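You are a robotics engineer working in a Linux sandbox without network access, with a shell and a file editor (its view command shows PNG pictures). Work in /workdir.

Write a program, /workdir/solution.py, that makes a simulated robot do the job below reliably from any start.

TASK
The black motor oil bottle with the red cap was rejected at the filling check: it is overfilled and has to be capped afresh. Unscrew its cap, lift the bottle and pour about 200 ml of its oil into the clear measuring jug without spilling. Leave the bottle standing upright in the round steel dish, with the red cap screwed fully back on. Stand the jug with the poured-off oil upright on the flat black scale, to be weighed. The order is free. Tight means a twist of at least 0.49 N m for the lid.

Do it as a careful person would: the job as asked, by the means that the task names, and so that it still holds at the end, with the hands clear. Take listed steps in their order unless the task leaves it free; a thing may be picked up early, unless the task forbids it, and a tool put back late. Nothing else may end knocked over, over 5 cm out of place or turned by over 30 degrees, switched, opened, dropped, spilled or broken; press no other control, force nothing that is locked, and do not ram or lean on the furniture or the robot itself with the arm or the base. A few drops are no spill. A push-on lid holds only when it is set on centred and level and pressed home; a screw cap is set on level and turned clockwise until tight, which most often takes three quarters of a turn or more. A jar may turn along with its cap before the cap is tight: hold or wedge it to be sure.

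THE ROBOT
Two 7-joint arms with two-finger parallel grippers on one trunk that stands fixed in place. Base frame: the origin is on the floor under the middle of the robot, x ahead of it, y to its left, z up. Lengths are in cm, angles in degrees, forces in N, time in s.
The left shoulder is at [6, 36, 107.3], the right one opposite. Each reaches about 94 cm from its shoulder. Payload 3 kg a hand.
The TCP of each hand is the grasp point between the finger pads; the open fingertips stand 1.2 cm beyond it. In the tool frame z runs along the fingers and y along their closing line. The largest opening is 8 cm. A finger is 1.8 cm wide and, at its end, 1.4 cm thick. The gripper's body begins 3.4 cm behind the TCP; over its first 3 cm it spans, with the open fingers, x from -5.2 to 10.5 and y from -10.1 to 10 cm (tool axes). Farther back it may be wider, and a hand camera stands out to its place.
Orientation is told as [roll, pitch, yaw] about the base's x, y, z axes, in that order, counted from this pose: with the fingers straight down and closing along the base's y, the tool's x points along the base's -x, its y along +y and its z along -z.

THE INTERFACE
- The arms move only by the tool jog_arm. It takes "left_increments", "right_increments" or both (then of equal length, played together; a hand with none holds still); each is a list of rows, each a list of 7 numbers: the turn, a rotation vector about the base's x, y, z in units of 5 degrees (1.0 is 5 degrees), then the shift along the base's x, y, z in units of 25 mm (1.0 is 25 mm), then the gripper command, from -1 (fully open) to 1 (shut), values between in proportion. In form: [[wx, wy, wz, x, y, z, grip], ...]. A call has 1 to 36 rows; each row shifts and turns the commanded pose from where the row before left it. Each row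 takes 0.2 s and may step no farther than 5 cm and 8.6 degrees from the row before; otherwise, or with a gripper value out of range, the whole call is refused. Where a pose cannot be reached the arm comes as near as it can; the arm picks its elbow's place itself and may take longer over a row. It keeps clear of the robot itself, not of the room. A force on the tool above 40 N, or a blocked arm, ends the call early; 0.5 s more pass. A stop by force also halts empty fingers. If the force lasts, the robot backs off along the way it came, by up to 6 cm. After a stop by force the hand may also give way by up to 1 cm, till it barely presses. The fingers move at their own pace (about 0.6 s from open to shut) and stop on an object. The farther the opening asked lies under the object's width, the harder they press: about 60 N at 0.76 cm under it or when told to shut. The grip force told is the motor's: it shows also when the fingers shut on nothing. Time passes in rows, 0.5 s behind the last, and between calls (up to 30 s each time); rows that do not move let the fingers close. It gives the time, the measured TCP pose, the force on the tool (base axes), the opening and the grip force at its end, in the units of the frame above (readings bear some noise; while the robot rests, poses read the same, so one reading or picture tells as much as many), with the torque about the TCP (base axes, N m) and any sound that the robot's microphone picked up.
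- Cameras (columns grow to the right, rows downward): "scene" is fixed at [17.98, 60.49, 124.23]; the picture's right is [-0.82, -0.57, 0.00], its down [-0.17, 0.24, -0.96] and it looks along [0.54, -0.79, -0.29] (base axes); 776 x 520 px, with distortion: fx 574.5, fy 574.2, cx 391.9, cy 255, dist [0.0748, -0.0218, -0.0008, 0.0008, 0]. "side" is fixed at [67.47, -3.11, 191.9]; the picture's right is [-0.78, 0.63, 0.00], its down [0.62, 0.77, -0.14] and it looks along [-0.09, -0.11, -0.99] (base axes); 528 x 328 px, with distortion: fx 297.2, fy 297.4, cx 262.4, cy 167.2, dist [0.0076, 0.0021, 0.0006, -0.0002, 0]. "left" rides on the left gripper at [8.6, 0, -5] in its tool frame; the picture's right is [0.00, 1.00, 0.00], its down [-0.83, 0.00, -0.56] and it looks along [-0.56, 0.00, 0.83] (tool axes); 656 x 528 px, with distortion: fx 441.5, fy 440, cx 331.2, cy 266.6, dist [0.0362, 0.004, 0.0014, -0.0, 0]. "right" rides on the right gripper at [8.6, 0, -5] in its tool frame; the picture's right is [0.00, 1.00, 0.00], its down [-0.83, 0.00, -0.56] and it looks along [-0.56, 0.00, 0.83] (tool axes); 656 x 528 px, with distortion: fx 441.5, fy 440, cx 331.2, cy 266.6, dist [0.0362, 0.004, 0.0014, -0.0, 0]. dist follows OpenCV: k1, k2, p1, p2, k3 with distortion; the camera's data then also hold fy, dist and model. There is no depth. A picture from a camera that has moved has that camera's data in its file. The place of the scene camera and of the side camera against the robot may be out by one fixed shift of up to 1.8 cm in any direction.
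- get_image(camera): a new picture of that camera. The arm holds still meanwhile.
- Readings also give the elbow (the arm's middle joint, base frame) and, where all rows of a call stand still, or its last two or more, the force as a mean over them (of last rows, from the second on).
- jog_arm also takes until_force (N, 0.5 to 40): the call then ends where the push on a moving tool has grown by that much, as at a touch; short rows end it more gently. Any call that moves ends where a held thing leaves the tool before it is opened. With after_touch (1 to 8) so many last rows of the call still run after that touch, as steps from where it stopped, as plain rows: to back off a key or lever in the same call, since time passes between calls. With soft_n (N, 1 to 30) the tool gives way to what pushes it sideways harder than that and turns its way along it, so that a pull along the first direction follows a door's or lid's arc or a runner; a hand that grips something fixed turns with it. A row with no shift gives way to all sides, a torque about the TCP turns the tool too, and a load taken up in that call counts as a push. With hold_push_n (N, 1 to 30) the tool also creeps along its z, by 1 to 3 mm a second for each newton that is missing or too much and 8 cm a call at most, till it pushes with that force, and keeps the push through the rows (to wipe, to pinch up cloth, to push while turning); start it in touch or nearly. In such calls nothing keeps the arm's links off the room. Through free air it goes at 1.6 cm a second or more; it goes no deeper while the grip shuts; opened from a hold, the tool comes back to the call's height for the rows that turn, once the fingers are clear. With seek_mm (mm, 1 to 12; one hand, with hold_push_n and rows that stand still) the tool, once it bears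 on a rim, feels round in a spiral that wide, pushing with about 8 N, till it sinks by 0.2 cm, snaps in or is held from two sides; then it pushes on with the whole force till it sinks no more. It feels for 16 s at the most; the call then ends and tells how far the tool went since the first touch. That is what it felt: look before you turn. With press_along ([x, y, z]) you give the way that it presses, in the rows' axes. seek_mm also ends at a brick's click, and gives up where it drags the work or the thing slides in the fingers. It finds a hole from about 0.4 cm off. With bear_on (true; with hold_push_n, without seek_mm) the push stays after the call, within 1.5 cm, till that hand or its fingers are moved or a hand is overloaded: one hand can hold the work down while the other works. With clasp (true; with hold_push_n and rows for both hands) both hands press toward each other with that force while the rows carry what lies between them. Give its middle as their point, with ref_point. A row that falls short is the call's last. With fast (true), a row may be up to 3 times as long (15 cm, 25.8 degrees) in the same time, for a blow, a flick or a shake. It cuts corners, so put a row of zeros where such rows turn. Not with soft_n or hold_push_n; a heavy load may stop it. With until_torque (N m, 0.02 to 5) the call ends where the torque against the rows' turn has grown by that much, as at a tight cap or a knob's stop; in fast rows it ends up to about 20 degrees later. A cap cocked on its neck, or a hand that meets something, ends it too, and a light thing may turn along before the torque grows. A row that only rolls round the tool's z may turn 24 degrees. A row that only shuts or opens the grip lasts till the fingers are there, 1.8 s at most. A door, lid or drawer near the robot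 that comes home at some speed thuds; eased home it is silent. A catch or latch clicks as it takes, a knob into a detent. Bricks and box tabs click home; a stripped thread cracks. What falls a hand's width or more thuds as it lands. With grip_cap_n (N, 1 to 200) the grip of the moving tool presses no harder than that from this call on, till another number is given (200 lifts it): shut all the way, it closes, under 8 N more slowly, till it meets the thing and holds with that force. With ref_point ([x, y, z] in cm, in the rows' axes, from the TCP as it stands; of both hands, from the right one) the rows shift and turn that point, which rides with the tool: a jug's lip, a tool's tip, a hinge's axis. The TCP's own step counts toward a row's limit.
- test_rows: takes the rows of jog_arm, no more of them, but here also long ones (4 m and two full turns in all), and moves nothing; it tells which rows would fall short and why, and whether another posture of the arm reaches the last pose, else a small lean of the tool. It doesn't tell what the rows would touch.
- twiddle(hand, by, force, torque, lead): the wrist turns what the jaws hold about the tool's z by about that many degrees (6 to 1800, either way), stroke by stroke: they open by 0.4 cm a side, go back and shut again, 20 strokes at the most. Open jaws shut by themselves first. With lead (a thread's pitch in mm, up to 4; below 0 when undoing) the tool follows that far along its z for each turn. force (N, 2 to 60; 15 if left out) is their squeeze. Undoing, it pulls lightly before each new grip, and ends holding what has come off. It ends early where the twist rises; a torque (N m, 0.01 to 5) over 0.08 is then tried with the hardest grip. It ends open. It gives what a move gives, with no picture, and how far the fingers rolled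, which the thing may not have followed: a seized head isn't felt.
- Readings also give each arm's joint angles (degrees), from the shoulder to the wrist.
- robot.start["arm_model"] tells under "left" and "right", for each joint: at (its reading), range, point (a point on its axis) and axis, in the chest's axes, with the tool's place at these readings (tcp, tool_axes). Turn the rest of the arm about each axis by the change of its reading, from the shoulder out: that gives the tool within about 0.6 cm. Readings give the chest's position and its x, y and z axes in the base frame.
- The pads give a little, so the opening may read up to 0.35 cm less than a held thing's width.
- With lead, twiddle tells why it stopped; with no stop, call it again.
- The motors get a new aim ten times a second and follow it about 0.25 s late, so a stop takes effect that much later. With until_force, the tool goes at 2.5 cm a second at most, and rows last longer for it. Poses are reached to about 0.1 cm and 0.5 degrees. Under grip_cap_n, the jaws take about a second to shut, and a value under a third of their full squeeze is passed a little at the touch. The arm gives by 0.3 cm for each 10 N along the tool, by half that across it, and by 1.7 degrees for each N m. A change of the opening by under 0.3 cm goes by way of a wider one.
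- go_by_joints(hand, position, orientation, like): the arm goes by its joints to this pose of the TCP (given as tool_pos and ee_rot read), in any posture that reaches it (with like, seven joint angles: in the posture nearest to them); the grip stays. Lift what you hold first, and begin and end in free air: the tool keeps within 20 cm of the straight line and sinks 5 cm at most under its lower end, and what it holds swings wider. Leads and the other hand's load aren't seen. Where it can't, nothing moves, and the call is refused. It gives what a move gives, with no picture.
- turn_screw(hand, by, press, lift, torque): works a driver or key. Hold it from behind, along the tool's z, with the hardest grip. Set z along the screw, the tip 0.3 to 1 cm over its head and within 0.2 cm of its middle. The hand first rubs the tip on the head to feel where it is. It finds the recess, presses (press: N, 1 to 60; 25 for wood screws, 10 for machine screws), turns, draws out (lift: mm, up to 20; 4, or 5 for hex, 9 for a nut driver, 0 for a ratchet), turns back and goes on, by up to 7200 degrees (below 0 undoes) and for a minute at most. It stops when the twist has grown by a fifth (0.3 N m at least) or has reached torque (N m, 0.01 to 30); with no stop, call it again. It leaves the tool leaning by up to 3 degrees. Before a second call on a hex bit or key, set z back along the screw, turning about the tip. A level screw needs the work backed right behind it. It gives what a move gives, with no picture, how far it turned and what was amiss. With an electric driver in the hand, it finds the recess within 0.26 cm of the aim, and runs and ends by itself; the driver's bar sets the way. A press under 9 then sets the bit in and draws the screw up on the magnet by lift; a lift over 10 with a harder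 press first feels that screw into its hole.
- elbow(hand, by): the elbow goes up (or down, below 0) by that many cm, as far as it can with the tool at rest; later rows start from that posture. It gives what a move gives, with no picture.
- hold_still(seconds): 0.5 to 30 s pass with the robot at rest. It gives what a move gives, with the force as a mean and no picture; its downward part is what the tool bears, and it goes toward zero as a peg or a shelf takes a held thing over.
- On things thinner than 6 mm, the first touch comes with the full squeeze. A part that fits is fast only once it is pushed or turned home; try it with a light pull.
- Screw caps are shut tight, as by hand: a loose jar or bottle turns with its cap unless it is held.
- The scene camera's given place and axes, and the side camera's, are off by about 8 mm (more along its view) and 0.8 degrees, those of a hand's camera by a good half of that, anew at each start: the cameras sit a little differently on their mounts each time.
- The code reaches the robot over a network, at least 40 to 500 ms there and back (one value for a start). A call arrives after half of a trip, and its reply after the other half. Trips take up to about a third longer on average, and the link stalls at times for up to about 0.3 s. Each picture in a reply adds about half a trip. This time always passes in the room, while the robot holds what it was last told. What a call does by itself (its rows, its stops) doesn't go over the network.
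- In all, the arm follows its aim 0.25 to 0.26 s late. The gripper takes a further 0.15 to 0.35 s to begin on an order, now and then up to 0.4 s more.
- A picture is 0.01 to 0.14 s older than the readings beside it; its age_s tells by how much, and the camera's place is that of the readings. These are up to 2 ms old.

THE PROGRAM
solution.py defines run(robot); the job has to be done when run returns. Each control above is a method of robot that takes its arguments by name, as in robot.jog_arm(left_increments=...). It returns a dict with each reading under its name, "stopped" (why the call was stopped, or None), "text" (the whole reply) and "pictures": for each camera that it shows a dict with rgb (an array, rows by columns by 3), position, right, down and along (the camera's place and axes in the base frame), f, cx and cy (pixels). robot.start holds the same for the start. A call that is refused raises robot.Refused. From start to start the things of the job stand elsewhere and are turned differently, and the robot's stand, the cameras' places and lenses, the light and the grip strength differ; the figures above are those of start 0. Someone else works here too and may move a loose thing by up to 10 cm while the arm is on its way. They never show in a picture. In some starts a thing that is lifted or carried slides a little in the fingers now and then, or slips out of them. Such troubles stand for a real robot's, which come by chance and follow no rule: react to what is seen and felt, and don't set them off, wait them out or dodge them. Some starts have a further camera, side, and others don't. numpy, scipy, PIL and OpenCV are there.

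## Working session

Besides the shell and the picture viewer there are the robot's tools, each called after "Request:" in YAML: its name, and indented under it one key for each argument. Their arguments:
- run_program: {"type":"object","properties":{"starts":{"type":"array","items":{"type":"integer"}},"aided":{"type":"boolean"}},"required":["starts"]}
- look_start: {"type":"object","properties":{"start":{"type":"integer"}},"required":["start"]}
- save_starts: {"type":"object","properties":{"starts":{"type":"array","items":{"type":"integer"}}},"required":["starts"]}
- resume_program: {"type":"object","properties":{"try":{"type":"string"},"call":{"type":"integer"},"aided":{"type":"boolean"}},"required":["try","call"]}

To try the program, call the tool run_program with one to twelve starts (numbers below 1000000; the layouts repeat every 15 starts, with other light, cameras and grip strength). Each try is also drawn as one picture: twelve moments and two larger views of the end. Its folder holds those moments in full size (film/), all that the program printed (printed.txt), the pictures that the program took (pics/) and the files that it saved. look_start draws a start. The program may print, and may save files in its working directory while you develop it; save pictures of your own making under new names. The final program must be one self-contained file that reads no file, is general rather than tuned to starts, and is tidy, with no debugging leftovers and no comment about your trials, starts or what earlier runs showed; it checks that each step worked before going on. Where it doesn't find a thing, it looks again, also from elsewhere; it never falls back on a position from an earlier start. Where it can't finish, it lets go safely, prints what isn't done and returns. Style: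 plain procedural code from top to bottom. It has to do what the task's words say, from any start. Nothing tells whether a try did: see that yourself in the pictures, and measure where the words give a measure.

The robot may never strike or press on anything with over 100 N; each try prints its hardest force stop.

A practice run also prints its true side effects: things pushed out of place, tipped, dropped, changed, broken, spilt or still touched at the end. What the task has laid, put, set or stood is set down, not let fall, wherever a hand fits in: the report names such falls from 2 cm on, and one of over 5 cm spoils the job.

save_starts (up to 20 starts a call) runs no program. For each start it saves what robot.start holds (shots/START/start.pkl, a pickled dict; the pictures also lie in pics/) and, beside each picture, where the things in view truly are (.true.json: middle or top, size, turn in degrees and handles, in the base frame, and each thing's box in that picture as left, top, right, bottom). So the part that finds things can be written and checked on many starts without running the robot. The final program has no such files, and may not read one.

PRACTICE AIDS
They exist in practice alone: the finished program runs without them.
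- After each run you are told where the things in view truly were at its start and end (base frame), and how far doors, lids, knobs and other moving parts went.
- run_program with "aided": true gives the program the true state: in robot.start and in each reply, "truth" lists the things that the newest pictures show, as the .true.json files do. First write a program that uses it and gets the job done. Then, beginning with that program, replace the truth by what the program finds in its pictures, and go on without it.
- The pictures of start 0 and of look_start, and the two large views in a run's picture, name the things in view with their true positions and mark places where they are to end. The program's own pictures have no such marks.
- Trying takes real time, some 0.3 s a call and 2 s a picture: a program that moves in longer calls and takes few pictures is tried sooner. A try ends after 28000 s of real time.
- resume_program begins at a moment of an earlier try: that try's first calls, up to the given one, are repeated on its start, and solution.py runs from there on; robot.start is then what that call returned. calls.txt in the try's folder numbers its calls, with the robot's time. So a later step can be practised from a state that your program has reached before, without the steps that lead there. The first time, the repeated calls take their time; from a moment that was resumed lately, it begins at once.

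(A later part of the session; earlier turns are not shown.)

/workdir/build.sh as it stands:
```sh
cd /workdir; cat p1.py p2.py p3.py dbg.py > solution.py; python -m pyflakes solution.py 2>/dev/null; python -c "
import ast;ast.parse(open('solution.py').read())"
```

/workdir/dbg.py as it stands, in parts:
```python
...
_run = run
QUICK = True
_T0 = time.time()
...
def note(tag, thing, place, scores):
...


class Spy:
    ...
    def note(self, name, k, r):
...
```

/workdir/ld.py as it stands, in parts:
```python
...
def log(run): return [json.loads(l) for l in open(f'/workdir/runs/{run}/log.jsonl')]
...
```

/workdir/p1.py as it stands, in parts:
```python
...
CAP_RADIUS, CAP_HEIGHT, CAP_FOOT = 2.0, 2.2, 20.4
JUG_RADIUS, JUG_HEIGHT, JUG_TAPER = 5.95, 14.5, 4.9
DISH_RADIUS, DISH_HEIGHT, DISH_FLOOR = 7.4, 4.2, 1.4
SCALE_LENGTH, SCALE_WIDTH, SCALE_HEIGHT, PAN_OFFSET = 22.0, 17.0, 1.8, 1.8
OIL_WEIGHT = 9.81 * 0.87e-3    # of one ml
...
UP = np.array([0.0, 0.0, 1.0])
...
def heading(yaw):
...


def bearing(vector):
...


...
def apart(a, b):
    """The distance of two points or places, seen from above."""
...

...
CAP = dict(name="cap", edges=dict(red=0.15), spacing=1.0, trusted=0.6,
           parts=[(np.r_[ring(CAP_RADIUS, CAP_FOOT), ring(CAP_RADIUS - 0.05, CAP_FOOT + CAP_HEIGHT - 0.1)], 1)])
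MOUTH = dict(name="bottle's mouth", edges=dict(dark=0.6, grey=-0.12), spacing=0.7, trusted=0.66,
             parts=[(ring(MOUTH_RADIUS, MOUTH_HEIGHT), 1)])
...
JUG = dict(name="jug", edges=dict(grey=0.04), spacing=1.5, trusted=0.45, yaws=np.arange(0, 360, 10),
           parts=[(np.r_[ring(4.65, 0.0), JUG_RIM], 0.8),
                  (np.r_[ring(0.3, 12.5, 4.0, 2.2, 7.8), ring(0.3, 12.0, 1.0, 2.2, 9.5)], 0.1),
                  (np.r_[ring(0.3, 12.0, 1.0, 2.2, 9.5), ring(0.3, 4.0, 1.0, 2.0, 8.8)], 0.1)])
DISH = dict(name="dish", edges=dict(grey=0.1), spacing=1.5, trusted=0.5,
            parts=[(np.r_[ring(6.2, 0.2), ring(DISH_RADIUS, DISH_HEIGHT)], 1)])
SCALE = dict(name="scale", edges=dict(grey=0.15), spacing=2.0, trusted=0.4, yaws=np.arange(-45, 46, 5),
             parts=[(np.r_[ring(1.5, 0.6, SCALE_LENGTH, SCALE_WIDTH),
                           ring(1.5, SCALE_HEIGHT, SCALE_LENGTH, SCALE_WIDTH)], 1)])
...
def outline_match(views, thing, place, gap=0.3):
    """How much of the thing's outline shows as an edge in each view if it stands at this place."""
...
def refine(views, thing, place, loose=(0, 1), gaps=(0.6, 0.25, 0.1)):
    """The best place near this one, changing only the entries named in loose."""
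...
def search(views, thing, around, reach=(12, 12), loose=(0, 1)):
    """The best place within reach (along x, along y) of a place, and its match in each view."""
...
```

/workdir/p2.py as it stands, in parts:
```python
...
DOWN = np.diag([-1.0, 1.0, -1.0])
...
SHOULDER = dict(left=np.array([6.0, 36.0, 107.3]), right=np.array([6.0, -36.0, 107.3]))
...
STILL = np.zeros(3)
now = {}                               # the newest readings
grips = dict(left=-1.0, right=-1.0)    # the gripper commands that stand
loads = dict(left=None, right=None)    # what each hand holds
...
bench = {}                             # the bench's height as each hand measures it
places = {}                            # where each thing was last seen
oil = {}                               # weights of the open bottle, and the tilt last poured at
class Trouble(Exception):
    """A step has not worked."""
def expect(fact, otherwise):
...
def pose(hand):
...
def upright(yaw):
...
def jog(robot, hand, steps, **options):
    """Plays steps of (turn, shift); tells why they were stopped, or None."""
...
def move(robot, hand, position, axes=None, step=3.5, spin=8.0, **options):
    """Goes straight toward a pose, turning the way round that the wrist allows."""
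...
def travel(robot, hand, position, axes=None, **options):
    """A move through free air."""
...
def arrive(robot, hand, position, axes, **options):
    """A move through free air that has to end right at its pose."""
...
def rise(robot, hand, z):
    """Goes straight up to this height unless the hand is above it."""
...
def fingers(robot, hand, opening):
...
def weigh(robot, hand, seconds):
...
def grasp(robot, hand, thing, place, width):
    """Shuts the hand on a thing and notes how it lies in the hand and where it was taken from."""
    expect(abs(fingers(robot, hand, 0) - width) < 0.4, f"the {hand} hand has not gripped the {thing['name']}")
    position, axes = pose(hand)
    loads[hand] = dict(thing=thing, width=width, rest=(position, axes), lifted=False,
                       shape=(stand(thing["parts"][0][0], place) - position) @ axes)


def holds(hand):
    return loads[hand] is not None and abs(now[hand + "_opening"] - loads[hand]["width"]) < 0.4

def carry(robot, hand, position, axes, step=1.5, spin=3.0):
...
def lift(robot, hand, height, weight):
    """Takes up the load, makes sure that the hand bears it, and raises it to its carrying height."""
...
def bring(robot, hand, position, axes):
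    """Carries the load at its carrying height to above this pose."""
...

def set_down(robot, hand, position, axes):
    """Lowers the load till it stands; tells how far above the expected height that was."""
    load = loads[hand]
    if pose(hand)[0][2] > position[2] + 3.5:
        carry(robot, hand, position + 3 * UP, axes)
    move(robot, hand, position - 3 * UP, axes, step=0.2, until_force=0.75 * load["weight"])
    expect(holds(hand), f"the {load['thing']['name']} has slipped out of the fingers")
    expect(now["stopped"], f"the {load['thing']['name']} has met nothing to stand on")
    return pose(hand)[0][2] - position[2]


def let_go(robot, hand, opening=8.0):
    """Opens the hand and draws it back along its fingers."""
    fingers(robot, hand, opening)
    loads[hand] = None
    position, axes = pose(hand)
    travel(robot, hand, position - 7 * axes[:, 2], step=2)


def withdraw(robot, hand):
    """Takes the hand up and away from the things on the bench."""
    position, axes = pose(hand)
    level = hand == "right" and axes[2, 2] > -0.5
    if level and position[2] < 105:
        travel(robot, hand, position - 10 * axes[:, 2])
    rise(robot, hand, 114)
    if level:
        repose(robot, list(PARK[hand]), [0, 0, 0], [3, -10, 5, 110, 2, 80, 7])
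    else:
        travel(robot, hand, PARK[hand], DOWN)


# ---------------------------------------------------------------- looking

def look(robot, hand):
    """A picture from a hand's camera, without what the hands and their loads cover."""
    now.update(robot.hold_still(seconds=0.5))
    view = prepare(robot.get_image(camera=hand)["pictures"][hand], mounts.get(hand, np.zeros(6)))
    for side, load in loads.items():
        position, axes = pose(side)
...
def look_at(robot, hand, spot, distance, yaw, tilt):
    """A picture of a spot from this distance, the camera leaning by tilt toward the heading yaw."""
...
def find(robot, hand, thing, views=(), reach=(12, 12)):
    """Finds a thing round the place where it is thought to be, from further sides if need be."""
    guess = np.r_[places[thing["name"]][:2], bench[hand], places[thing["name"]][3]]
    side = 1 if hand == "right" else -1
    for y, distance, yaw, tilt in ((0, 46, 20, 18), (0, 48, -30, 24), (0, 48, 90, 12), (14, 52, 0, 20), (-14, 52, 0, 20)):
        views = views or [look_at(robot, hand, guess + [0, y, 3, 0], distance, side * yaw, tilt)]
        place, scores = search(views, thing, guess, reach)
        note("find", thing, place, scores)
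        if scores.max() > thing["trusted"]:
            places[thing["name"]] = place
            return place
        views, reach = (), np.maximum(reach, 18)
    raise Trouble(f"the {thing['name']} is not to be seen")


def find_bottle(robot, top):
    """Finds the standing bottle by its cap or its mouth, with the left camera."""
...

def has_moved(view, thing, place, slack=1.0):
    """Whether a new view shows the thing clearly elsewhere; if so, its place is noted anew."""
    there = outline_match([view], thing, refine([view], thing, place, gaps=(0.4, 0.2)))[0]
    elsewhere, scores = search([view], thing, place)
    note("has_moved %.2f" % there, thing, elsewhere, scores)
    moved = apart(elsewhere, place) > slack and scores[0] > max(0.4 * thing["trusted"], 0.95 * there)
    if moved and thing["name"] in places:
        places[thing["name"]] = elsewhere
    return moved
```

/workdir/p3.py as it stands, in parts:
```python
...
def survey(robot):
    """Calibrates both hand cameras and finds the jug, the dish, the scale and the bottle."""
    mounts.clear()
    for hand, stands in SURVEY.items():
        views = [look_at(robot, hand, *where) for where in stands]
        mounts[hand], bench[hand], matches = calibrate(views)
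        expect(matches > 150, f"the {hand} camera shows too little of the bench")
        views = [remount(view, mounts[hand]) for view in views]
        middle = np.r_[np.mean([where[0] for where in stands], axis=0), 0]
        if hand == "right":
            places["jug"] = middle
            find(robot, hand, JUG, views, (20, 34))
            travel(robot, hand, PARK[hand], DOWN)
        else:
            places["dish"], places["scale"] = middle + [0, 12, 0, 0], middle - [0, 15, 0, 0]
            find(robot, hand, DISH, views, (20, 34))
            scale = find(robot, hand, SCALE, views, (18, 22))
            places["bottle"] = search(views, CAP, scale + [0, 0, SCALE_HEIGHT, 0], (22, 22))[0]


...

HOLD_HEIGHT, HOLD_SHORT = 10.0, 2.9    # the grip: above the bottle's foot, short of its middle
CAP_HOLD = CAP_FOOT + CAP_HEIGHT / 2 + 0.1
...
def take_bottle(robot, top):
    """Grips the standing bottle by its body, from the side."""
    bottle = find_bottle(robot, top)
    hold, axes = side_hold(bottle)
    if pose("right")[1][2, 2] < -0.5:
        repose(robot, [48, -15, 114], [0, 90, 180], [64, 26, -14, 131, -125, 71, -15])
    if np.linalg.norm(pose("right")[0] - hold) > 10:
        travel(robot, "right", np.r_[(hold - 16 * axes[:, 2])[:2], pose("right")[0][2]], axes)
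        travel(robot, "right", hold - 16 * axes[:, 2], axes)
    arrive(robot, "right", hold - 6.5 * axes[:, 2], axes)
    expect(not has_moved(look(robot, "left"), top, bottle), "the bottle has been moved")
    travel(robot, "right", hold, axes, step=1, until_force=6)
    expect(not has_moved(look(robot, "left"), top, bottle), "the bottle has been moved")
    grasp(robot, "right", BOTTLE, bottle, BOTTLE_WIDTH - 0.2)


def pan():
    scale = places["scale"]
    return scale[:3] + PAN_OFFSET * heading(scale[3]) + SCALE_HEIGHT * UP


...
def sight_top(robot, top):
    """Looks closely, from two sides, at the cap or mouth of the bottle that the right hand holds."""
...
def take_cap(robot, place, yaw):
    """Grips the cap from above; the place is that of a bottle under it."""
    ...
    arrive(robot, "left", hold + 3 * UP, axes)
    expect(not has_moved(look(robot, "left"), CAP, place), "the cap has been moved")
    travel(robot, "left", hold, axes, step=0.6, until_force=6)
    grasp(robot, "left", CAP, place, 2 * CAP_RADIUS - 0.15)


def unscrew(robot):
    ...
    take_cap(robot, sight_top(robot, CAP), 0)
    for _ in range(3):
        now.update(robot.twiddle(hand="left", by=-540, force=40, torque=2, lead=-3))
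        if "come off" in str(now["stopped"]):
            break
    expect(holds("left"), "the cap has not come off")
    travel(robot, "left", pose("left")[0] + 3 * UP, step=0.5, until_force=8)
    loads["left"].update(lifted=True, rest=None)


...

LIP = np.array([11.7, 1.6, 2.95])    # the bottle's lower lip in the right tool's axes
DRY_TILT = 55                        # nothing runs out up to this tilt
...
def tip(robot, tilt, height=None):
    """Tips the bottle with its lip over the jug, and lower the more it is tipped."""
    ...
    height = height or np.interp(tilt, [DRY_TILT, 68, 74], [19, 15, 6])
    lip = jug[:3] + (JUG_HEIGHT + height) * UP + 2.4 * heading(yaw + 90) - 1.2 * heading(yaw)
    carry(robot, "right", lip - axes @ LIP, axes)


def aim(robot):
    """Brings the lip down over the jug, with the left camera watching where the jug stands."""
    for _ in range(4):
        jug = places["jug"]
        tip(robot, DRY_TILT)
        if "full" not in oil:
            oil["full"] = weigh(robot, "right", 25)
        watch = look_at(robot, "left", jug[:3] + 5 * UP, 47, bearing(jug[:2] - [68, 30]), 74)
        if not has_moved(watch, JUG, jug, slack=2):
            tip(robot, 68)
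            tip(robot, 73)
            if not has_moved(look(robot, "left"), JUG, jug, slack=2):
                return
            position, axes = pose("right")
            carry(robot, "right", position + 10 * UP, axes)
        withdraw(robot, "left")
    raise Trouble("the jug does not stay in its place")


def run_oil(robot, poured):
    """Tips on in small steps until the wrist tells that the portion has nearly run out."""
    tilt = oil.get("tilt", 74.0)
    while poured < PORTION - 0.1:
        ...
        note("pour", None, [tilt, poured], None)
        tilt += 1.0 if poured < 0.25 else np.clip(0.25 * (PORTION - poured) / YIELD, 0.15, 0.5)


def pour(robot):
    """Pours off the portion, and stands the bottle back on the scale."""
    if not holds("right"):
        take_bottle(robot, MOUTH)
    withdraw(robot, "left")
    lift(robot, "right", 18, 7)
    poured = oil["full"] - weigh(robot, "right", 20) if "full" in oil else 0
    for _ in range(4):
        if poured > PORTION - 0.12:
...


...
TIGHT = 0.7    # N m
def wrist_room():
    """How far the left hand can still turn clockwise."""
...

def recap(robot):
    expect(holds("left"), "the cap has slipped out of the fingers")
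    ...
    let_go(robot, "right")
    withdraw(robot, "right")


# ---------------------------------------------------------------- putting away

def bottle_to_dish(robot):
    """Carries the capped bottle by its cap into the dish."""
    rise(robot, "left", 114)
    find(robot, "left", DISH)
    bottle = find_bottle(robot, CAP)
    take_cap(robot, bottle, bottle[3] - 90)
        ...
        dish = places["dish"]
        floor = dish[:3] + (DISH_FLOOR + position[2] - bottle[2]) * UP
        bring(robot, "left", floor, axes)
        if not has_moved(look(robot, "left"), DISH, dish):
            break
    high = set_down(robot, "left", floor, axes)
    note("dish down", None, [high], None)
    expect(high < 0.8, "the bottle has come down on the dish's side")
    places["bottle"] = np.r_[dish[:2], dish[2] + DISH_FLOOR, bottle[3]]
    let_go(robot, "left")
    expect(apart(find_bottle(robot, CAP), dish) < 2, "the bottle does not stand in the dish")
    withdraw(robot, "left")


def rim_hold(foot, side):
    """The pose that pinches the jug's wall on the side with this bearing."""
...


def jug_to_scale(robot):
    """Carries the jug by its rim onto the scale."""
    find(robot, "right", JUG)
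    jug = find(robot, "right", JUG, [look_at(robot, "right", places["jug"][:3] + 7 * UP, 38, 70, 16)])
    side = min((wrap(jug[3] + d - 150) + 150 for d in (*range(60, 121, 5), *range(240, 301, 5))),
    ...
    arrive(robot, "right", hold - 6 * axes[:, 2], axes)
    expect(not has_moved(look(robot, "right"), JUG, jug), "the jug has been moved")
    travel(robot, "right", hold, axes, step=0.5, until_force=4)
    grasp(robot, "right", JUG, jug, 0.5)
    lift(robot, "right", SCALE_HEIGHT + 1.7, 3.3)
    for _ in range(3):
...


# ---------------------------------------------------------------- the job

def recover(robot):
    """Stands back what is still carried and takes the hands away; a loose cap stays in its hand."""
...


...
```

```bash
cd /workdir; python - <<'E'
p=open('p2.py').read()
def rep(a,b,cnt=1):
    global p
    assert p.count(a)>=1,a
    p=p.replace(a,b)
a=p.index('def set_down'); b=p.index('def withdraw')
p=p[:a]+'''def set_down(robot, hand, position, axes):
    """Lowers the load till it stands; tells how far above the expected height that is."""
    load = loads[hand]
    if pose(hand)[0][2] > position[2] + 3.5:
        carry(robot, hand, position + 3 * UP, axes)
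    touched = move(robot, hand, position - 3 * UP, axes, step=0.2, until_force=max(0.75 * load["weight"], 2.5))
    for _ in range(14):
        expect(holds(hand), f"the {load['thing']['name']} has slipped out of the fingers")
        if touched and weigh(robot, hand, 0.5) < 0.25 * load["weight"] + 0.3:
            return pose(hand)[0][2] - position[2]
        jog(robot, hand, [(STILL, -0.15 * UP)] if touched else [])
    raise Trouble(f"the {load['thing']['name']} has met nothing to stand on")


def ease_open(robot, hand, width):
    """Opens the fingers bit by bit, and over again while the thing clings to one of them."""
    for _ in range(4):
        fingers(robot, hand, width + 0.6)
        fingers(robot, hand, width + 1.4)
        weigh(robot, hand, 2)
        note("ease", None, now[hand + "_mean force"], None)
        if np.linalg.norm(now[hand + "_mean force"]) < 0.9:
            break
        fingers(robot, hand, width + 0.2)


def let_go(robot, hand):
    """Opens the hand and draws it back along its fingers."""
    width = loads[hand]["width"]
    ease_open(robot, hand, width)
    fingers(robot, hand, min(width + 3, 8))
    position, axes = pose(hand)
    travel(robot, hand, position - 3 * axes[:, 2], step=0.5, until_force=4)
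    loads[hand] = None
    travel(robot, hand, position - 7 * axes[:, 2], step=2)
    grips[hand] = -1.0


'''+p[b:]
a=p.index('def has_moved')
p=p[:a]+'''def confirm(view, thing, place, slack=1.0):
    """Makes sure that a new view shows the thing at this place rather than elsewhere."""
    there = outline_match([view], thing, refine([view], thing, place, gaps=(0.4, 0.2)))[0]
    elsewhere, scores = search([view], thing, place)
    note("confirm %.2f" % there, thing, elsewhere - place, scores)
    expect(there > 0.3 * thing["trusted"] and (apart(elsewhere, place) < slack or scores[0] < 0.95 * there),
           f"the {thing['name']} is no longer where it was")
'''
rep('''    guess = np.r_[places[thing["name"]][:2], bench[hand], places[thing["name"]][3]]
''','''    guess = places[thing["name"]]
''')
rep('''    if level and position[2] < 105:
        travel(robot, hand, position - 10 * axes[:, 2])
''','''    if level and position[2] < 105:
        travel(robot, hand, position - 12 * axes[:, 2])
''')
open('p2.py','w').write(p)

p=open('p3.py').read()
rep('''middle = np.r_[np.mean([where[0] for where in stands], axis=0), 0]''','''middle = np.r_[np.mean([where[0][:2] for where in stands], axis=0), bench[hand], 0]''')
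rep("HOLD_HEIGHT, HOLD_SHORT = 10.0, 2.9","HOLD_HEIGHT, HOLD_SHORT = 10.0, 2.6")
rep('''    expect(not has_moved(look(robot, "left"), top, bottle), "the bottle has been moved")
    travel(robot, "right", hold, axes, step=1, until_force=6)
    expect(not has_moved(look(robot, "left"), top, bottle), "the bottle has been moved")
''','''    confirm(look(robot, "left"), top, bottle)
    move(robot, "right", hold, axes, step=0.5, until_force=4)
    expect(apart(pose("right")[0], hold) < 0.8, "the right hand has met something in its way")
    confirm(look(robot, "left"), top, bottle)
''')
rep('''    expect(not has_moved(look(robot, "left"), CAP, place), "the cap has been moved")
''','''    confirm(look(robot, "left"), CAP, place)
''')
rep('''    expect(holds("left"), "the cap has not come off")
''','''    expect(holds("left") and "come off" in str(now["stopped"]), "the cap has not come off")
''')
rep("LIP = np.array([11.7, 1.6, 2.95]) ","LIP = np.array([11.7, 1.6, 2.65]) ")
rep("- 1.2 * heading(yaw)","- 0.9 * heading(yaw)")
a=p.index('def aim'); b=p.index('def run_oil')
p=p[:a]+'''def aim(robot):
    """Brings the lip down over the jug, with the left camera watching where the jug stands."""
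    jug = places["jug"]
    tip(robot, DRY_TILT)
    if "full" not in oil:
        oil["full"] = weigh(robot, "right", 25)
    confirm(look_at(robot, "left", jug[:3] + 5 * UP, 47, bearing(jug[:2] - [68, 30]), 74), JUG, jug, slack=2)
    tip(robot, 68)
    tip(robot, 74)
    weigh(robot, "right", 1)
    confirm(look(robot, "left"), JUG, jug, slack=2)


'''+p[b:]
rep('''oil.get("tilt", 74.0)''','''oil.get("tilt", 75.0)''')
rep('''tilt += 1.0 if poured < 0.25''','''tilt += 1.3 if poured < 0.25''')
rep('''    if not holds("right"):
        take_bottle(robot, MOUTH)
    withdraw(robot, "left")
''','''    if not holds("right"):
        find(robot, "right", JUG)
        withdraw(robot, "right")
        take_bottle(robot, MOUTH)
    withdraw(robot, "left")
''')
a=p.index('def recap'); b=p.index('# ---------------------------------------------------------------- putting away')
p=p[:a]+'''def set_cap_on(robot):
    """Sets the cap level on the neck, feeling for it if it lands on the rim."""
    seat = sight_top(robot, MOUTH)[:3] + CAP_HOLD * UP
    axes = upright(bearing(seat - SHOULDER["left"]) + 105)
    arrive(robot, "left", seat + 3.5 * UP, axes)
    for force in (4, 7):
        if pose("left")[0][2] > seat[2] + 0.9:
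            move(robot, "left", seat - UP, axes, step=0.2, until_force=force)
            note("touch", None, pose("left")[0] - seat, None)
    if pose("left")[0][2] > seat[2] + 0.9:
        jog(robot, "left", [(STILL, STILL)] * 5, hold_push_n=8, seek_mm=5)
        note("seek", None, pose("left")[0] - seat, None)
    expect(pose("left")[0][2] < seat[2] + 0.9, "the cap has not slid over the neck")
    loads["left"].update(lifted=False, rest=pose("left"))


def tighten(robot):
    """Turns the cap clockwise till it has run down its thread, then bit by bit till it is tight."""
    turned = 0
    for _ in range(4):
        room = wrist_room()
        stopped = jog(robot, "left", [(-8.5 * UP, STILL)] * int((room - 30) / 8.5), hold_push_n=5, until_torque=0.2)
        turned += room - wrist_room()
        if stopped:
            break
        ease_open(robot, "left", loads["left"]["width"])
        jog(robot, "left", [(8 * UP, STILL)] * 25)
        fingers(robot, "left", 0)
    expect(turned > 150, "the cap has jammed on its thread")
    twists = [0, 0]
    while np.mean(twists[-2:]) < TIGHT and wrist_room() > 3 and len(twists) < 45:
        jog(robot, "left", [(-(2 if twists[-1] < 0.5 else 1) * UP, STILL)])
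        twists.append(abs(now["left_moment"][2]))
    note("tight", None, [turned, *pose("left")[0], len(twists), *twists[-3:]], None)
    expect(np.mean(twists[-2:]) > TIGHT - 0.1, "the cap has not come tight")
    jog(robot, "left", [(2 * UP, STILL)] * 2)


def recap(robot):
    if holds("left"):
        take_bottle(robot, MOUTH)
    else:
        unscrew(robot)
    set_cap_on(robot)
    tighten(robot)
    let_go(robot, "left")
    let_go(robot, "right")


'''+p[b:]
rep('''    rise(robot, "left", 114)
    find(robot, "left", DISH)
''','''    withdraw(robot, "right")
    rise(robot, "left", 114)
    dish = find(robot, "left", DISH)
''')
a=p.index('    for _ in range(3):\n        dish = places'); b=p.index('def rim_hold')
p=p[:a]+'''    floor = dish[:3] + (DISH_FLOOR + position[2] - bottle[2]) * UP
    bring(robot, "left", floor, axes)
    confirm(look(robot, "left"), DISH, dish)
    high = set_down(robot, "left", floor, axes)
    note("dish down", None, [high], None)
    expect(abs(high) < 0.8, "the bottle has not come down on the dish's floor")
    loads["left"].update(lifted=False)
    places["bottle"] = np.r_[dish[:2], dish[2] + DISH_FLOOR, bottle[3]]
    let_go(robot, "left")
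    expect(apart(find_bottle(robot, CAP), dish) < 2, "the bottle does not stand in the dish")


'''+p[b:]
rep('''    find(robot, "right", JUG)
    jug = find(''','''    find_scale(robot)
    find(robot, "right", JUG)
    jug = find(''')
rep('''    expect(not has_moved(look(robot, "right"), JUG, jug), "the jug has been moved")
''','''    confirm(look(robot, "right"), JUG, jug)
''')
a=p.index('    lift(robot, "right", SCALE_HEIGHT + 1.7'); b=p.index('# ---------------------------------------------------------------- the job')
p=p[:a]+'''    lift(robot, "right", pan()[2] + 1.7 - jug[2], JUG_WEIGHT + oil["poured"])
    hold, axes = rim_hold(pan(), 205)
    bring(robot, "right", hold, axes)
    confirm(look_at(robot, "left", places["scale"][:3], 52, -75, 38), SCALE, places["scale"])
    high = set_down(robot, "right", hold, axes)
    note("jug down", None, [high], None)
    expect(abs(high) < 0.9, "the jug has not come down on the scale")
    loads["right"].update(lifted=False)
    places["jug"] = np.r_[pan(), jug[3] + 205 - side]
    let_go(robot, "right")
    withdraw(robot, "right")
    for yaw in (-75, -30):
        v = look_at(robot, "left", pan() + 7 * UP, 45, yaw, 42)
        note("final", JUG, *search([v], JUG, places["jug"], (4, 4)))


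'''+p[b:]
rep('''    withdraw(robot, "left")
    find(robot, "left", SCALE, [look_at(robot, "left", places["scale"][:3], 52, -75, 38)])
    withdraw(robot, "left")
    stand_bottle''','''    withdraw(robot, "left")
    find_scale(robot)
    stand_bottle''')
rep('''def pan():''','''def find_scale(robot):
    """Finds the scale anew from the left, clear of the right arm."""
    find(robot, "left", SCALE, [look_at(robot, "left", places["scale"][:3], 52, -75, 38)])
    withdraw(robot, "left")


def pan():''')
a=p.index('def recover')
p=p[:a]+'''def clear_hand(robot, hand):
    """Stands back what the hand carries and takes the hand away; a loose cap stays in it."""
    load = loads[hand]
    if load and (load["rest"] or not holds(hand)):
        if load["lifted"] and holds(hand):
            bring(robot, hand, *load["rest"])
            set_down(robot, hand, *load["rest"])
            load["lifted"] = False
        let_go(robot, hand)
    elif not load and now[hand + "_opening"] < 3:
        fingers(robot, hand, 4)
    withdraw(robot, hand)
    if not loads[hand]:
        fingers(robot, hand, 8)


def lay_cap_down(robot):
    """Lays the loose cap into the dish, for when the job cannot be finished."""
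    spot = find(robot, "left", DISH)[:3] + (DISH_FLOOR + CAP_HOLD - CAP_FOOT) * UP
    loads["left"].update(rest=(spot, DOWN), clear=114, weight=0.1)
    clear_hand(robot, "left")


def attempt(step, *arguments):
    """Runs a step; tells whether it has worked."""
    try:
        step(*arguments)
        return True
    except (Trouble, arguments[0].Refused) as trouble:
        print(f"{step.__name__}: {trouble}")
        note("TROUBLE " + str(trouble), None, [], None)
        return False


def clear_hands(robot):
    for hand in ("left", "right"):
        for _ in range(3):
            if attempt(clear_hand, robot, hand):
                break


STEPS = ((survey, "find the things"), (unscrew, "unscrew the cap"), (pour, "pour 200 ml into the jug"),
         (recap, "screw the cap back on"), (bottle_to_dish, "stand the bottle in the dish"),
         (jug_to_scale, "stand the jug on the scale"))


def run(robot):
    now.update(robot.start)
    for number, (step, _) in enumerate(STEPS):
        for _ in range(5):
            if attempt(step, robot):
                break
            clear_hands(robot)
        else:
            if holds("left") and not loads["left"]["rest"]:
                attempt(lay_cap_down, robot)
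            print(f"Not done: {', '.join(words for _, words in STEPS[number:])}.")
            return
    clear_hands(robot)
    print(f"Done: about {oil['poured'] / OIL_WEIGHT:.0f} ml poured.")
'''
open('p3.py','w').write(p)
p=open('p1.py').read()
rep("JUG_RADIUS, JUG_HEIGHT, JUG_TAPER = 5.95, 14.5, 4.9","JUG_RADIUS, JUG_HEIGHT, JUG_TAPER, JUG_WEIGHT = 5.95, 14.5, 4.9, 1.57")
open('p1.py','w').write(p)
E
grep -n "has_moved\|recover" p2.py p3.py; sh build.sh
cat > lint.py <<'E'
import ast,builtins,sys
src=open(sys.argv[1] if len(sys.argv)>1 else 'solution.py').read(); t=ast.parse(src)
defs=set(dir(builtins)); top=set()
for n in ast.walk(t):
    if isinstance(n,(ast.FunctionDef,ast.ClassDef)): defs.add(n.name)
    elif isinstance(n,ast.Name) and isinstance(n.ctx,ast.Store): defs.add(n.id)
    elif isinstance(n,ast.arg): defs.add(n.arg)
    elif isinstance(n,ast.alias): defs.add((n.asname or n.name).split('.')[0])
    elif isinstance(n,ast.ExceptHandler) and n.name: defs.add(n.name)
used={n.id for n in ast.walk(t) if isinstance(n,ast.Name) and isinstance(n.ctx,ast.Load)}
print('undefined',used-defs,'unused',defs-used-set(dir(builtins)),'long',[i+1 for i,l in enumerate(src.split('\n')) if len(l)>120][:9])
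E
python lint.py
```

```text
undefined set() unused {'__getattr__', '_', '__init__'} long [438, 857, 862, 866, 869, 870, 871, 873, 877]
```

```bash
cd /workdir; python - <<'E'
def rep(a,b):
    global p
    assert p.count(a)==1,a
    p=p.replace(a,b)
p=open('p2.py').read()
rep('''    expect(abs(fingers(robot, hand, 0) - width) < 0.4, f"the {hand} hand has not gripped the {thing['name']}")
    position, axes = pose(hand)
''','''    fingers(robot, hand, 0)
    position, axes = pose(hand)
''')
rep('''- position) @ axes)


def holds''','''- position) @ axes)
    expect(holds(hand), f"the {hand} hand has not gripped the {thing['name']}")


def holds''')
rep('''    touched = move(robot, hand, position - 3 * UP, axes, step=0.2, until_force=max(0.75 * load["weight"], 2.5))
    for _ in range(14):
        expect(holds(hand), f"the {load['thing']['name']} has slipped out of the fingers")
        if touched and weigh(robot, hand, 0.5) < 0.25 * load["weight"] + 0.3:
            return pose(hand)[0][2] - position[2]
        jog(robot, hand, [(STILL, -0.15 * UP)] if touched else [])
''','''    move(robot, hand, position - 3 * UP, axes, step=0.2, until_force=max(0.75 * load["weight"], 2.5))
    for _ in range(14):
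        expect(holds(hand), f"the {load['thing']['name']} has slipped out of the fingers")
        if weigh(robot, hand, 0.5) < 0.25 * load["weight"] + 0.3:
            return pose(hand)[0][2] - position[2]
        jog(robot, hand, [(STILL, -0.15 * UP)])
''')
rep('''    for y, distance, yaw, tilt in ((0, 46, 20, 18), (0, 48, -30, 24), (0, 48, 90, 12), (14, 52, 0, 20), (-14, 52, 0, 20)):
''','''    for y, distance, yaw, tilt in ((0, 46, 20, 18), (0, 48, -30, 24), (0, 48, 90, 12),
                                   (14, 52, 0, 20), (-14, 52, 0, 20)):
''')
open('p2.py','w').write(p)
p=open('p3.py').read()
rep('''    elif not load and now[hand + "_opening"] < 3:
        fingers(robot, hand, 4)
''','')
open('p3.py','w').write(p)
E
sed -i 's/^QUICK = True/QUICK = False/' dbg.py; sh build.sh; python lint.py
```

```text
undefined set() unused {'__getattr__', '__init__', '_'} long [857, 862, 866, 869, 870, 871, 873, 877, 884]
```

Request:
run_program:
  starts: [40,41,42,43,44,45,46,47]
  aided: true

```text
start 40: the program ran to its end; ended at 662 s after 319 calls; force stops 0; side effects: none; picture: runs/015_start40/film.png
truly, at the start (base frame, cm): motor oil bottle middle [72.0, 5.0, 92.9], turned 0.0 degrees; measuring jug middle [68.9, -33.9, 87.2], turned -2.0 degrees; parts dish top [72.3, 24.0, 81.4], turned -102.0 degrees; parts scale pan top [71.8, 5.0, 81.8], turned -90.0 degrees; lid middle [72.0, 5.0, 103.3], turned 0.0 degrees; steel parts dish middle [72.3, 24.0, 82.1], turned -102.0 degrees
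truly, at the end (base frame, cm): motor oil bottle middle [72.2, 24.1, 92.5], turned 0.0 degrees; measuring jug middle [72.0, 6.3, 89.0], turned 85.0 degrees; parts dish top [72.3, 24.0, 81.4], turned -102.0 degrees; parts scale pan top [71.8, 5.0, 81.8], turned -90.0 degrees; lid middle [72.2, 24.1, 103.0], turned 178.0 degrees; steel parts dish middle [72.3, 24.0, 82.1], turned -102.0 degrees
truly, parts that move: parts scale tare button slides from 0 (shut) to 2 (open) mm: -0 at the start, -0 to -0 on the way, -0 at the end; battery pack latch turns from 0 (shut) to 14 (open) degrees: -0 at the start, -0 to -0 on the way, -0 at the end
pour: the controller broke the call off; the robot may have moved
Done: about 197 ml poured.
CLOCK 6748 661.7

start 41: the program ran to its end; ended at 723 s after 319 calls; force stops 0; side effects: none; picture: runs/015_start41/film.png
truly, at the start (base frame, cm): motor oil bottle middle [72.0, 5.0, 92.9], turned 0.0 degrees; measuring jug middle [66.8, -40.5, 87.2], turned 88.0 degrees; parts dish top [63.4, 38.3, 81.4], turned -96.0 degrees; parts scale pan top [71.8, 5.0, 81.8], turned -90.0 degrees; lid middle [72.0, 5.0, 103.3], turned 0.0 degrees; steel parts dish middle [63.4, 38.3, 82.1], turned -96.0 degrees
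truly, at the end (base frame, cm): motor oil bottle middle [63.2, 38.4, 92.5], turned -2.0 degrees; measuring jug middle [70.8, 5.8, 89.0], turned 141.0 degrees; parts dish top [63.4, 38.3, 81.4], turned -96.0 degrees; parts scale pan top [71.8, 5.0, 81.8], turned -90.0 degrees; lid middle [63.2, 38.4, 103.0], turned 24.0 degrees; steel parts dish middle [63.4, 38.3, 82.1], turned -96.0 degrees
truly, parts that move: parts scale tare button slides from 0 (shut) to 2 (open) mm: -0 at the start, -0 to -0 on the way, -0 at the end; battery pack latch turns from 0 (shut) to 14 (open) degrees: -0 at the start, -0 to -0 on the way, -0 at the end; centre stand turns from 85 (shut) to 0 (open) degrees: -0 at the start, -0 to -0 on the way, -0 at the end
pour: the controller broke the call off; the robot may have moved
Done: about 203 ml poured.
CLOCK 7089 722.6

start 42: the program ran to its end; ended at 721 s after 329 calls; force stops 0; side effects: none; picture: runs/015_start42/film.png
truly, at the start (base frame, cm): motor oil bottle middle [77.0, 5.0, 92.9], turned 0.0 degrees; measuring jug middle [76.3, -19.7, 87.2], turned -42.0 degrees; parts dish top [70.0, 53.8, 81.4], turned -119.0 degrees; parts scale pan top [76.8, 5.0, 81.8], turned -90.0 degrees; lid middle [77.0, 5.0, 103.3], turned 0.0 degrees
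truly, at the end (base frame, cm): motor oil bottle middle [69.8, 53.8, 92.5], turned 0.0 degrees; measuring jug middle [78.1, 4.0, 89.0], turned -32.0 degrees; parts dish top [70.0, 53.8, 81.4], turned -119.0 degrees; parts scale pan top [76.8, 5.0, 81.8], turned -90.0 degrees; lid middle [69.8, 53.8, 103.0], turned 179.0 degrees
truly, parts that move: parts scale tare button slides from 0 (shut) to 2 (open) mm: -0 at the start, -0 to -0 on the way, -0 at the end; battery pack latch turns from 0 (shut) to 14 (open) degrees: -0 at the start, -0 to -0 on the way, -0 at the end
pour: the controller broke the call off; the robot may have moved
Done: about 190 ml poured.
CLOCK 6685 720.9

start 43: the program ran to its end; ended at 670 s after 311 calls; force stops 0; side effects: none; picture: runs/015_start43/film.png
truly, at the start (base frame, cm): motor oil bottle middle [72.0, 5.0, 92.9], turned 0.0 degrees; measuring jug middle [68.7, -26.4, 87.2], turned 121.0 degrees; parts dish top [67.0, 27.8, 81.4], turned -145.0 degrees; parts scale pan top [71.8, 5.0, 81.8], turned -90.0 degrees; lid middle [72.0, 5.0, 103.3], turned 0.0 degrees
truly, at the end (base frame, cm): motor oil bottle middle [71.7, 5.2, 92.9], turned -2.0 degrees; measuring jug middle [68.7, -26.4, 87.2], turned 121.0 degrees; parts dish top [67.0, 27.8, 81.4], turned -145.0 degrees; parts scale pan top [71.8, 5.0, 81.8], turned -90.0 degrees; lid middle [66.9, 27.9, 82.5], turned -2.0 degrees; steel parts dish middle [67.0, 27.8, 82.1], turned -145.0 degrees
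truly, parts that move: crankshaft turns from 0 (shut) to 360 (open) degrees: 0 at the start, 0 to 0 on the way, 0 at the end; engine spark plug turns from 0 (shut) to 360 (open) degrees: 0 at the start, 0 to 0 on the way, 0 at the end; parts scale tare button slides from 0 (shut) to 2 (open) mm: -0 at the start, -0 to -0 on the way, -0 at the end; battery pack latch turns from 0 (shut) to 14 (open) degrees: -0 at the start, -0 to -0 on the way, -0 at the end; ultrasonic cleaner start button slides from 0 (shut) to 3 (open) mm: -0 at the start, -0 to -0 on the way, -0 at the end
pour: the controller broke the call off; the robot may have moved
pour: the bottle has not come up with the hand
pour: the jug is no longer where it was
pour: the jug is no longer where it was
pour: the jug is no longer where it was
Not done: pour 200 ml into the jug, screw the cap back on, stand the bottle in the dish, stand the jug on the scale.
CLOCK 5174 670.1

start 44: the program ran to its end; ended at 691 s after 323 calls; force stops 0; side effects: none; picture: runs/015_start44/film.png
truly, at the start (base frame, cm): motor oil bottle middle [72.0, 0.0, 92.9], turned 0.0 degrees; measuring jug middle [65.2, -44.8, 87.2], turned 149.0 degrees; parts dish top [70.9, 21.9, 81.4], turned 135.0 degrees; parts scale pan top [71.8, 0.0, 81.8], turned -90.0 degrees; lid middle [72.0, 0.0, 103.3], turned 0.0 degrees; steel parts dish middle [70.9, 21.9, 82.1], turned 135.0 degrees; parts scale middle [70.0, 0.0, 80.9], turned -90.0 degrees; battery pack latch middle [89.5, 10.0, 83.1], turned to -0.0 degrees (shut 0.0, open 14.0); parts scale tare button middle [61.4, -5.5, 81.9], slid to -0.0 (shut 0.0, open 0.2)
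truly, at the end (base frame, cm): motor oil bottle middle [70.9, 22.0, 92.5], turned 0.0 degrees; measuring jug middle [70.4, 0.2, 89.0], turned 155.0 degrees; parts dish top [70.9, 21.9, 81.4], turned 135.0 degrees; parts scale pan top [71.8, 0.0, 81.8], turned -90.0 degrees; lid middle [70.9, 22.0, 103.0], turned 175.0 degrees; steel parts dish middle [70.9, 21.9, 82.1], turned 135.0 degrees
truly, parts that move: battery pack latch turns from 0 (shut) to 14 (open) degrees: -0 at the start, -0 to -0 on the way, -0 at the end; parts scale tare button slides from 0 (shut) to 2 (open) mm: -0 at the start, -0 to -0 on the way, -0 at the end; crankshaft turns from 0 (shut) to 360 (open) degrees: 0 at the start, 0 to 0 on the way, 0 at the end; engine spark plug turns from 0 (shut) to 360 (open) degrees: 0 at the start, 0 to 0 on the way, 0 at the end; centre stand turns from 85 (shut) to 0 (open) degrees: -0 at the start, -0 to -0 on the way, -0 at the end; pliers handle turns from -3 (shut) to 28 (open) degrees: -0 at the start, -0 to -0 on the way, -0 at the end
pour: the controller broke the call off; the robot may have moved
Done: about 193 ml poured.
CLOCK 6836 691.4

start 45: the program ran to its end; ended at 785 s after 326 calls; force stops 0; side effects: none; picture: runs/015_start45/film.png
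truly, at the start (base frame, cm): motor oil bottle middle [72.0, 0.0, 92.9], turned 0.0 degrees; measuring jug middle [70.4, -39.4, 87.2], turned -102.0 degrees; parts dish top [73.5, 19.6, 81.4], turned 114.0 degrees; parts scale pan top [71.8, 0.0, 81.8], turned -90.0 degrees; lid middle [72.0, 0.0, 103.3], turned 0.0 degrees
truly, at the end (base frame, cm): motor oil bottle middle [73.4, 19.7, 92.5], turned 0.0 degrees; measuring jug middle [72.9, -1.3, 89.0], turned -45.0 degrees; parts scale pan top [71.8, 0.0, 81.8], turned -90.0 degrees; lid middle [73.4, 19.7, 103.0], turned 174.0 degrees; steel parts dish middle [73.5, 19.6, 82.1], turned 114.0 degrees
truly, parts that move: parts scale tare button slides from 0 (shut) to 2 (open) mm: -0 at the start, -0 to -0 on the way, -0 at the end; crankshaft turns from 0 (shut) to 360 (open) degrees: 0 at the start, 0 to 0 on the way, 0 at the end; battery pack latch turns from 0 (shut) to 14 (open) degrees: -0 at the start, -0 to -0 on the way, -0 at the end; ultrasonic cleaner start button slides from 0 (shut) to 3 (open) mm: -0 at the start, -0 to -0 on the way, -0 at the end; engine spark plug turns from 0 (shut) to 360 (open) degrees: 0 at the start, 0 to 0 on the way, 0 at the end; spark plug tester button slides from 0 (shut) to 3 (open) mm: -0 at the start, -0 to -0 on the way, -0 at the end
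pour: the controller broke the call off; the robot may have moved
Done: about 199 ml poured.
CLOCK 7158 784.9

start 46: the program ran to its end; ended at 769 s after 318 calls; force stops 0; side effects: none; picture: runs/015_start46/film.png
truly, at the start (base frame, cm): motor oil bottle middle [72.0, 10.0, 92.9], turned 0.0 degrees; measuring jug middle [64.7, -36.0, 87.2], turned 72.0 degrees; parts dish top [65.7, 30.5, 81.4], turned 175.0 degrees; parts scale pan top [71.8, 10.0, 81.8], turned -90.0 degrees; lid middle [72.0, 10.0, 103.3], turned 0.0 degrees; crankshaft middle [81.3, -62.8, 106.3], turned to 0.0 degrees (shut 0.0, open 360.0); crankcase bolt middle [83.5, -68.2, 118.2], turned -161.0 degrees; steel parts dish middle [65.7, 30.5, 82.1], turned 175.0 degrees
truly, at the end (base frame, cm): motor oil bottle middle [72.6, 9.5, 92.9], turned 15.0 degrees; measuring jug middle [64.7, -36.0, 87.2], turned 72.0 degrees; parts dish top [65.7, 30.5, 81.4], turned 175.0 degrees; parts scale pan top [71.8, 10.0, 81.8], turned -90.0 degrees; lid middle [65.8, 30.5, 82.5], turned 2.0 degrees; steel parts dish middle [65.7, 30.5, 82.1], turned 175.0 degrees
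truly, parts that move: crankshaft turns from 0 (shut) to 360 (open) degrees: 0 at the start, 0 to 0 on the way, 0 at the end; engine spark plug turns from 0 (shut) to 360 (open) degrees: 0 at the start, 0 to 0 on the way, 0 at the end; parts scale tare button slides from 0 (shut) to 2 (open) mm: -0 at the start, -0 to -0 on the way, -0 at the end; battery pack latch turns from 0 (shut) to 14 (open) degrees: -0 at the start, -0 to -0 on the way, -0 at the end; centre stand turns from 85 (shut) to 0 (open) degrees: -0 at the start, -0 to -0 on the way, -0 at the end
pour: the controller broke the call off; the robot may have moved
pour: the jug is no longer where it was
pour: the jug is no longer where it was
pour: the jug is no longer where it was
pour: the bottle has not come up with the hand
Not done: pour 200 ml into the jug, screw the cap back on, stand the bottle in the dish, stand the jug on the scale.
CLOCK 6145 769.0

start 47: the program ran to its end; ended at 746 s after 328 calls; force stops 0; side effects: none; picture: runs/015_start47/film.png
truly, at the start (base frame, cm): motor oil bottle middle [72.0, 5.0, 92.9], turned 0.0 degrees; measuring jug middle [70.3, -33.2, 87.2], turned 121.0 degrees; parts dish top [64.7, 30.2, 81.4], turned -154.0 degrees; parts scale pan top [71.8, 5.0, 81.8], turned -90.0 degrees; lid middle [72.0, 5.0, 103.3], turned 0.0 degrees
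truly, at the end (base frame, cm): motor oil bottle middle [72.1, 4.8, 92.9], turned 1.0 degrees; measuring jug middle [70.3, -33.2, 87.2], turned 121.0 degrees; parts dish top [64.7, 30.2, 81.4], turned -154.0 degrees; parts scale pan top [71.8, 5.0, 81.8], turned -90.0 degrees; lid middle [64.4, 30.4, 82.5], turned 0.0 degrees; steel parts dish middle [64.7, 30.2, 82.1], turned -154.0 degrees
truly, parts that move: crankshaft turns from 0 (shut) to 360 (open) degrees: 0 at the start, 0 to 0 on the way, 0 at the end; engine spark plug turns from 0 (shut) to 360 (open) degrees: 0 at the start, 0 to 0 on the way, 0 at the end; parts scale tare button slides from 0 (shut) to 2 (open) mm: -0 at the start, -0 to -0 on the way, -0 at the end; battery pack latch turns from 0 (shut) to 14 (open) degrees: -0 at the start, -0 to -0 on the way, -0 at the end; ultrasonic cleaner start button slides from 0 (shut) to 3 (open) mm: -0 at the start, -0 to -0 on the way, -0 at the end
pour: the controller broke the call off; the robot may have moved
pour: the jug is no longer where it was
pour: the jug is no longer where it was
pour: the jug is no longer where it was
pour: the jug is no longer where it was
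Not done: pour 200 ml into the jug, screw the cap back on, stand the bottle in the dish, stand the jug on the scale.
CLOCK 6155 745.6
```

```bash
cd /workdir
python - <<'E'
import ld,numpy as np
for s in range(40,48):
  L=ld.log(f'015_start{s}')
  ns=[d['n'] for d in L]
  for i in range(1,len(L)):
    if L[i]['n']!=L[i-1]['n']+1:
        for d in L[i-2:i+1]: print(s,d['n'],d['call'],d['args'],d.get('time_s'),d['clock'],end=' | ')
        print()
E
grep -E "pour |poured|TROUBLE|confirm.*jug|MOVED|SOUND" runs/015_start43/notes.txt | cut -c1-140; tail -5 runs/015_start43/printed.txt | cut -c1-200
```

```text
40 85 hold_still {'seconds': 3} 201.1 2038.2 | 40 86 jog_arm {'right_increments': 1} 201.9 2114.3 | 40 88 jog_arm {'left_increments': 8} 209.6 2849.8 | 
41 85 hold_still {'seconds': 3} 213.1 2072.2 | 41 86 jog_arm {'right_increments': 1} 214.1 2168.2 | 41 88 jog_arm {'left_increments': 8} 222.5 2890.0 | 
42 93 hold_still {'seconds': 3} 226.5 2086.5 | 42 94 jog_arm {'right_increments': 1} 227.5 2177.5 | 42 96 jog_arm {'left_increments': 8} 235.9 2902.8 | 
43 85 hold_still {'seconds': 3} 199.3 1935.1 | 43 86 jog_arm {'right_increments': 1} 200.1 2009.1 | 43 88 jog_arm {'left_increments': 8} 208.2 2736.8 | 
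44 93 hold_still {'seconds': 3} 218.0 2146.0 | 44 94 jog_arm {'right_increments': 1} 218.9 2235.9 | 44 96 jog_arm {'left_increments': 8} 227.2 2966.3 | 
45 93 hold_still {'seconds': 3} 246.2 2351.3 | 45 94 jog_arm {'right_increments': 1} 247.3 2464.0 | 45 96 jog_arm {'left_increments': 8} 255.7 3222.9 | 
46 85 hold_still {'seconds': 5} 221.7 2261.0 | 46 86 jog_arm {'right_increments': 1} 222.7 2357.2 | 46 88 jog_arm {'left_increments': 8} 231.0 3102.7 | 
47 85 hold_still {'seconds': 3} 202.9 2015.2 | 47 86 jog_arm {'right_increments': 1} 203.7 2087.5 | 47 88 jog_arm {'left_increments': 8} 212.1 2807.2 | 
t173 confirm 0.41 jug [  0.12   0.64   0.   -41.81] [0.42]
t180 confirm 0.22 jug [  0.43   0.16   0.   -42.89] [0.23]
t186 pour  [75.   -0.16] 
t190 pour  [76.3  -0.01] 
t195 pour  [77.6   0.12] 
t199 pour  [78.9   0.41] 
t200 TROUBLE the controller broke the call off; the robot may have moved  [] 
      [101 t239] MOVED motor oil bottle right [1.2  0.16 5.91] yaw 0.0 tilt 0 [0.26 0.18 3.12]
      [130 t286] MOVED motor oil bottle right [-0.63  0.02  2.47] yaw -1.0 tilt 0 [-1.53  0.07 -0.3 ]
t286 TROUBLE the bottle has not come up with the hand  [] 
      [143 t308] MOVED motor oil bottle right [-0.62  0.06  5.58] yaw 0.0 tilt 0 [0.01 0.05 3.11]
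t385 confirm 0.38 jug [-0.4  -3.72  0.   -0.83] [0.4]
t385 TROUBLE the jug is no longer where it was  [] 
      [192 t416] MOVED motor oil bottle right [ 0.96 -0.03  5.84] yaw -1.0 tilt 0 [ 0.15 -0.06  3.1 ]
      [222 t466] MOVED motor oil bottle right [-0.41 -0.    3.16] yaw -1.0 tilt 10 [-1.29 -0.03  0.55]
t496 confirm 0.37 jug [-0.47 -3.7   0.   -0.79] [0.41]
t496 TROUBLE the jug is no longer where it was  [] 
      [237 t518] MOVED motor oil bottle right [-0.96 -0.07  2.42] yaw -1.0 tilt 0 [-0.56 -0.07 -0.74]
      [241 t525] MOVED motor oil bottle right [-0.75 -0.1   5.35] yaw -1.0 tilt 0 [ 0.22 -0.03  2.93]
      [272 t595] MOVED motor oil bottle right [0.8  0.05 2.75] yaw -1.0 tilt 3 [-0.33  0.04  0.17]
t604 confirm 0.38 jug [-0.49 -3.75  0.   -0.47] [0.41]
t604 TROUBLE the jug is no longer where it was  [] 
      [280 t616] MOVED motor oil bottle right [ 0.07 -0.03  3.11] yaw -2.0 tilt 10 [-0.73 -0.08  0.36]
      [286 t626] MOVED motor oil bottle right [-0.47  0.03  2.51] yaw -2.0 tilt 0 [-0.55  0.06 -0.6 ]
      [290 t633] MOVED motor oil bottle right [-0.33 -0.1   5.56] yaw -2.0 tilt 0 [ 0.15 -0.12  3.04]
      [300 t652] MOVED lid left [ 0.03 -0.01  1.92] yaw -1.0 tilt 1 [-0.04 -0.04  1.53]
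      [307 t664] MOVED lid left [0.12 0.07 4.92] yaw -2.0 tilt 0 [0.09 0.08 3.  ]
pour: the jug is no longer where it was
pour: the jug is no longer where it was
pour: the jug is no longer where it was
Not done: pour 200 ml into the jug, screw the cap back on, stand the bottle in the dish, stand the jug on the scale.
CLOCK 5174 670.1
```

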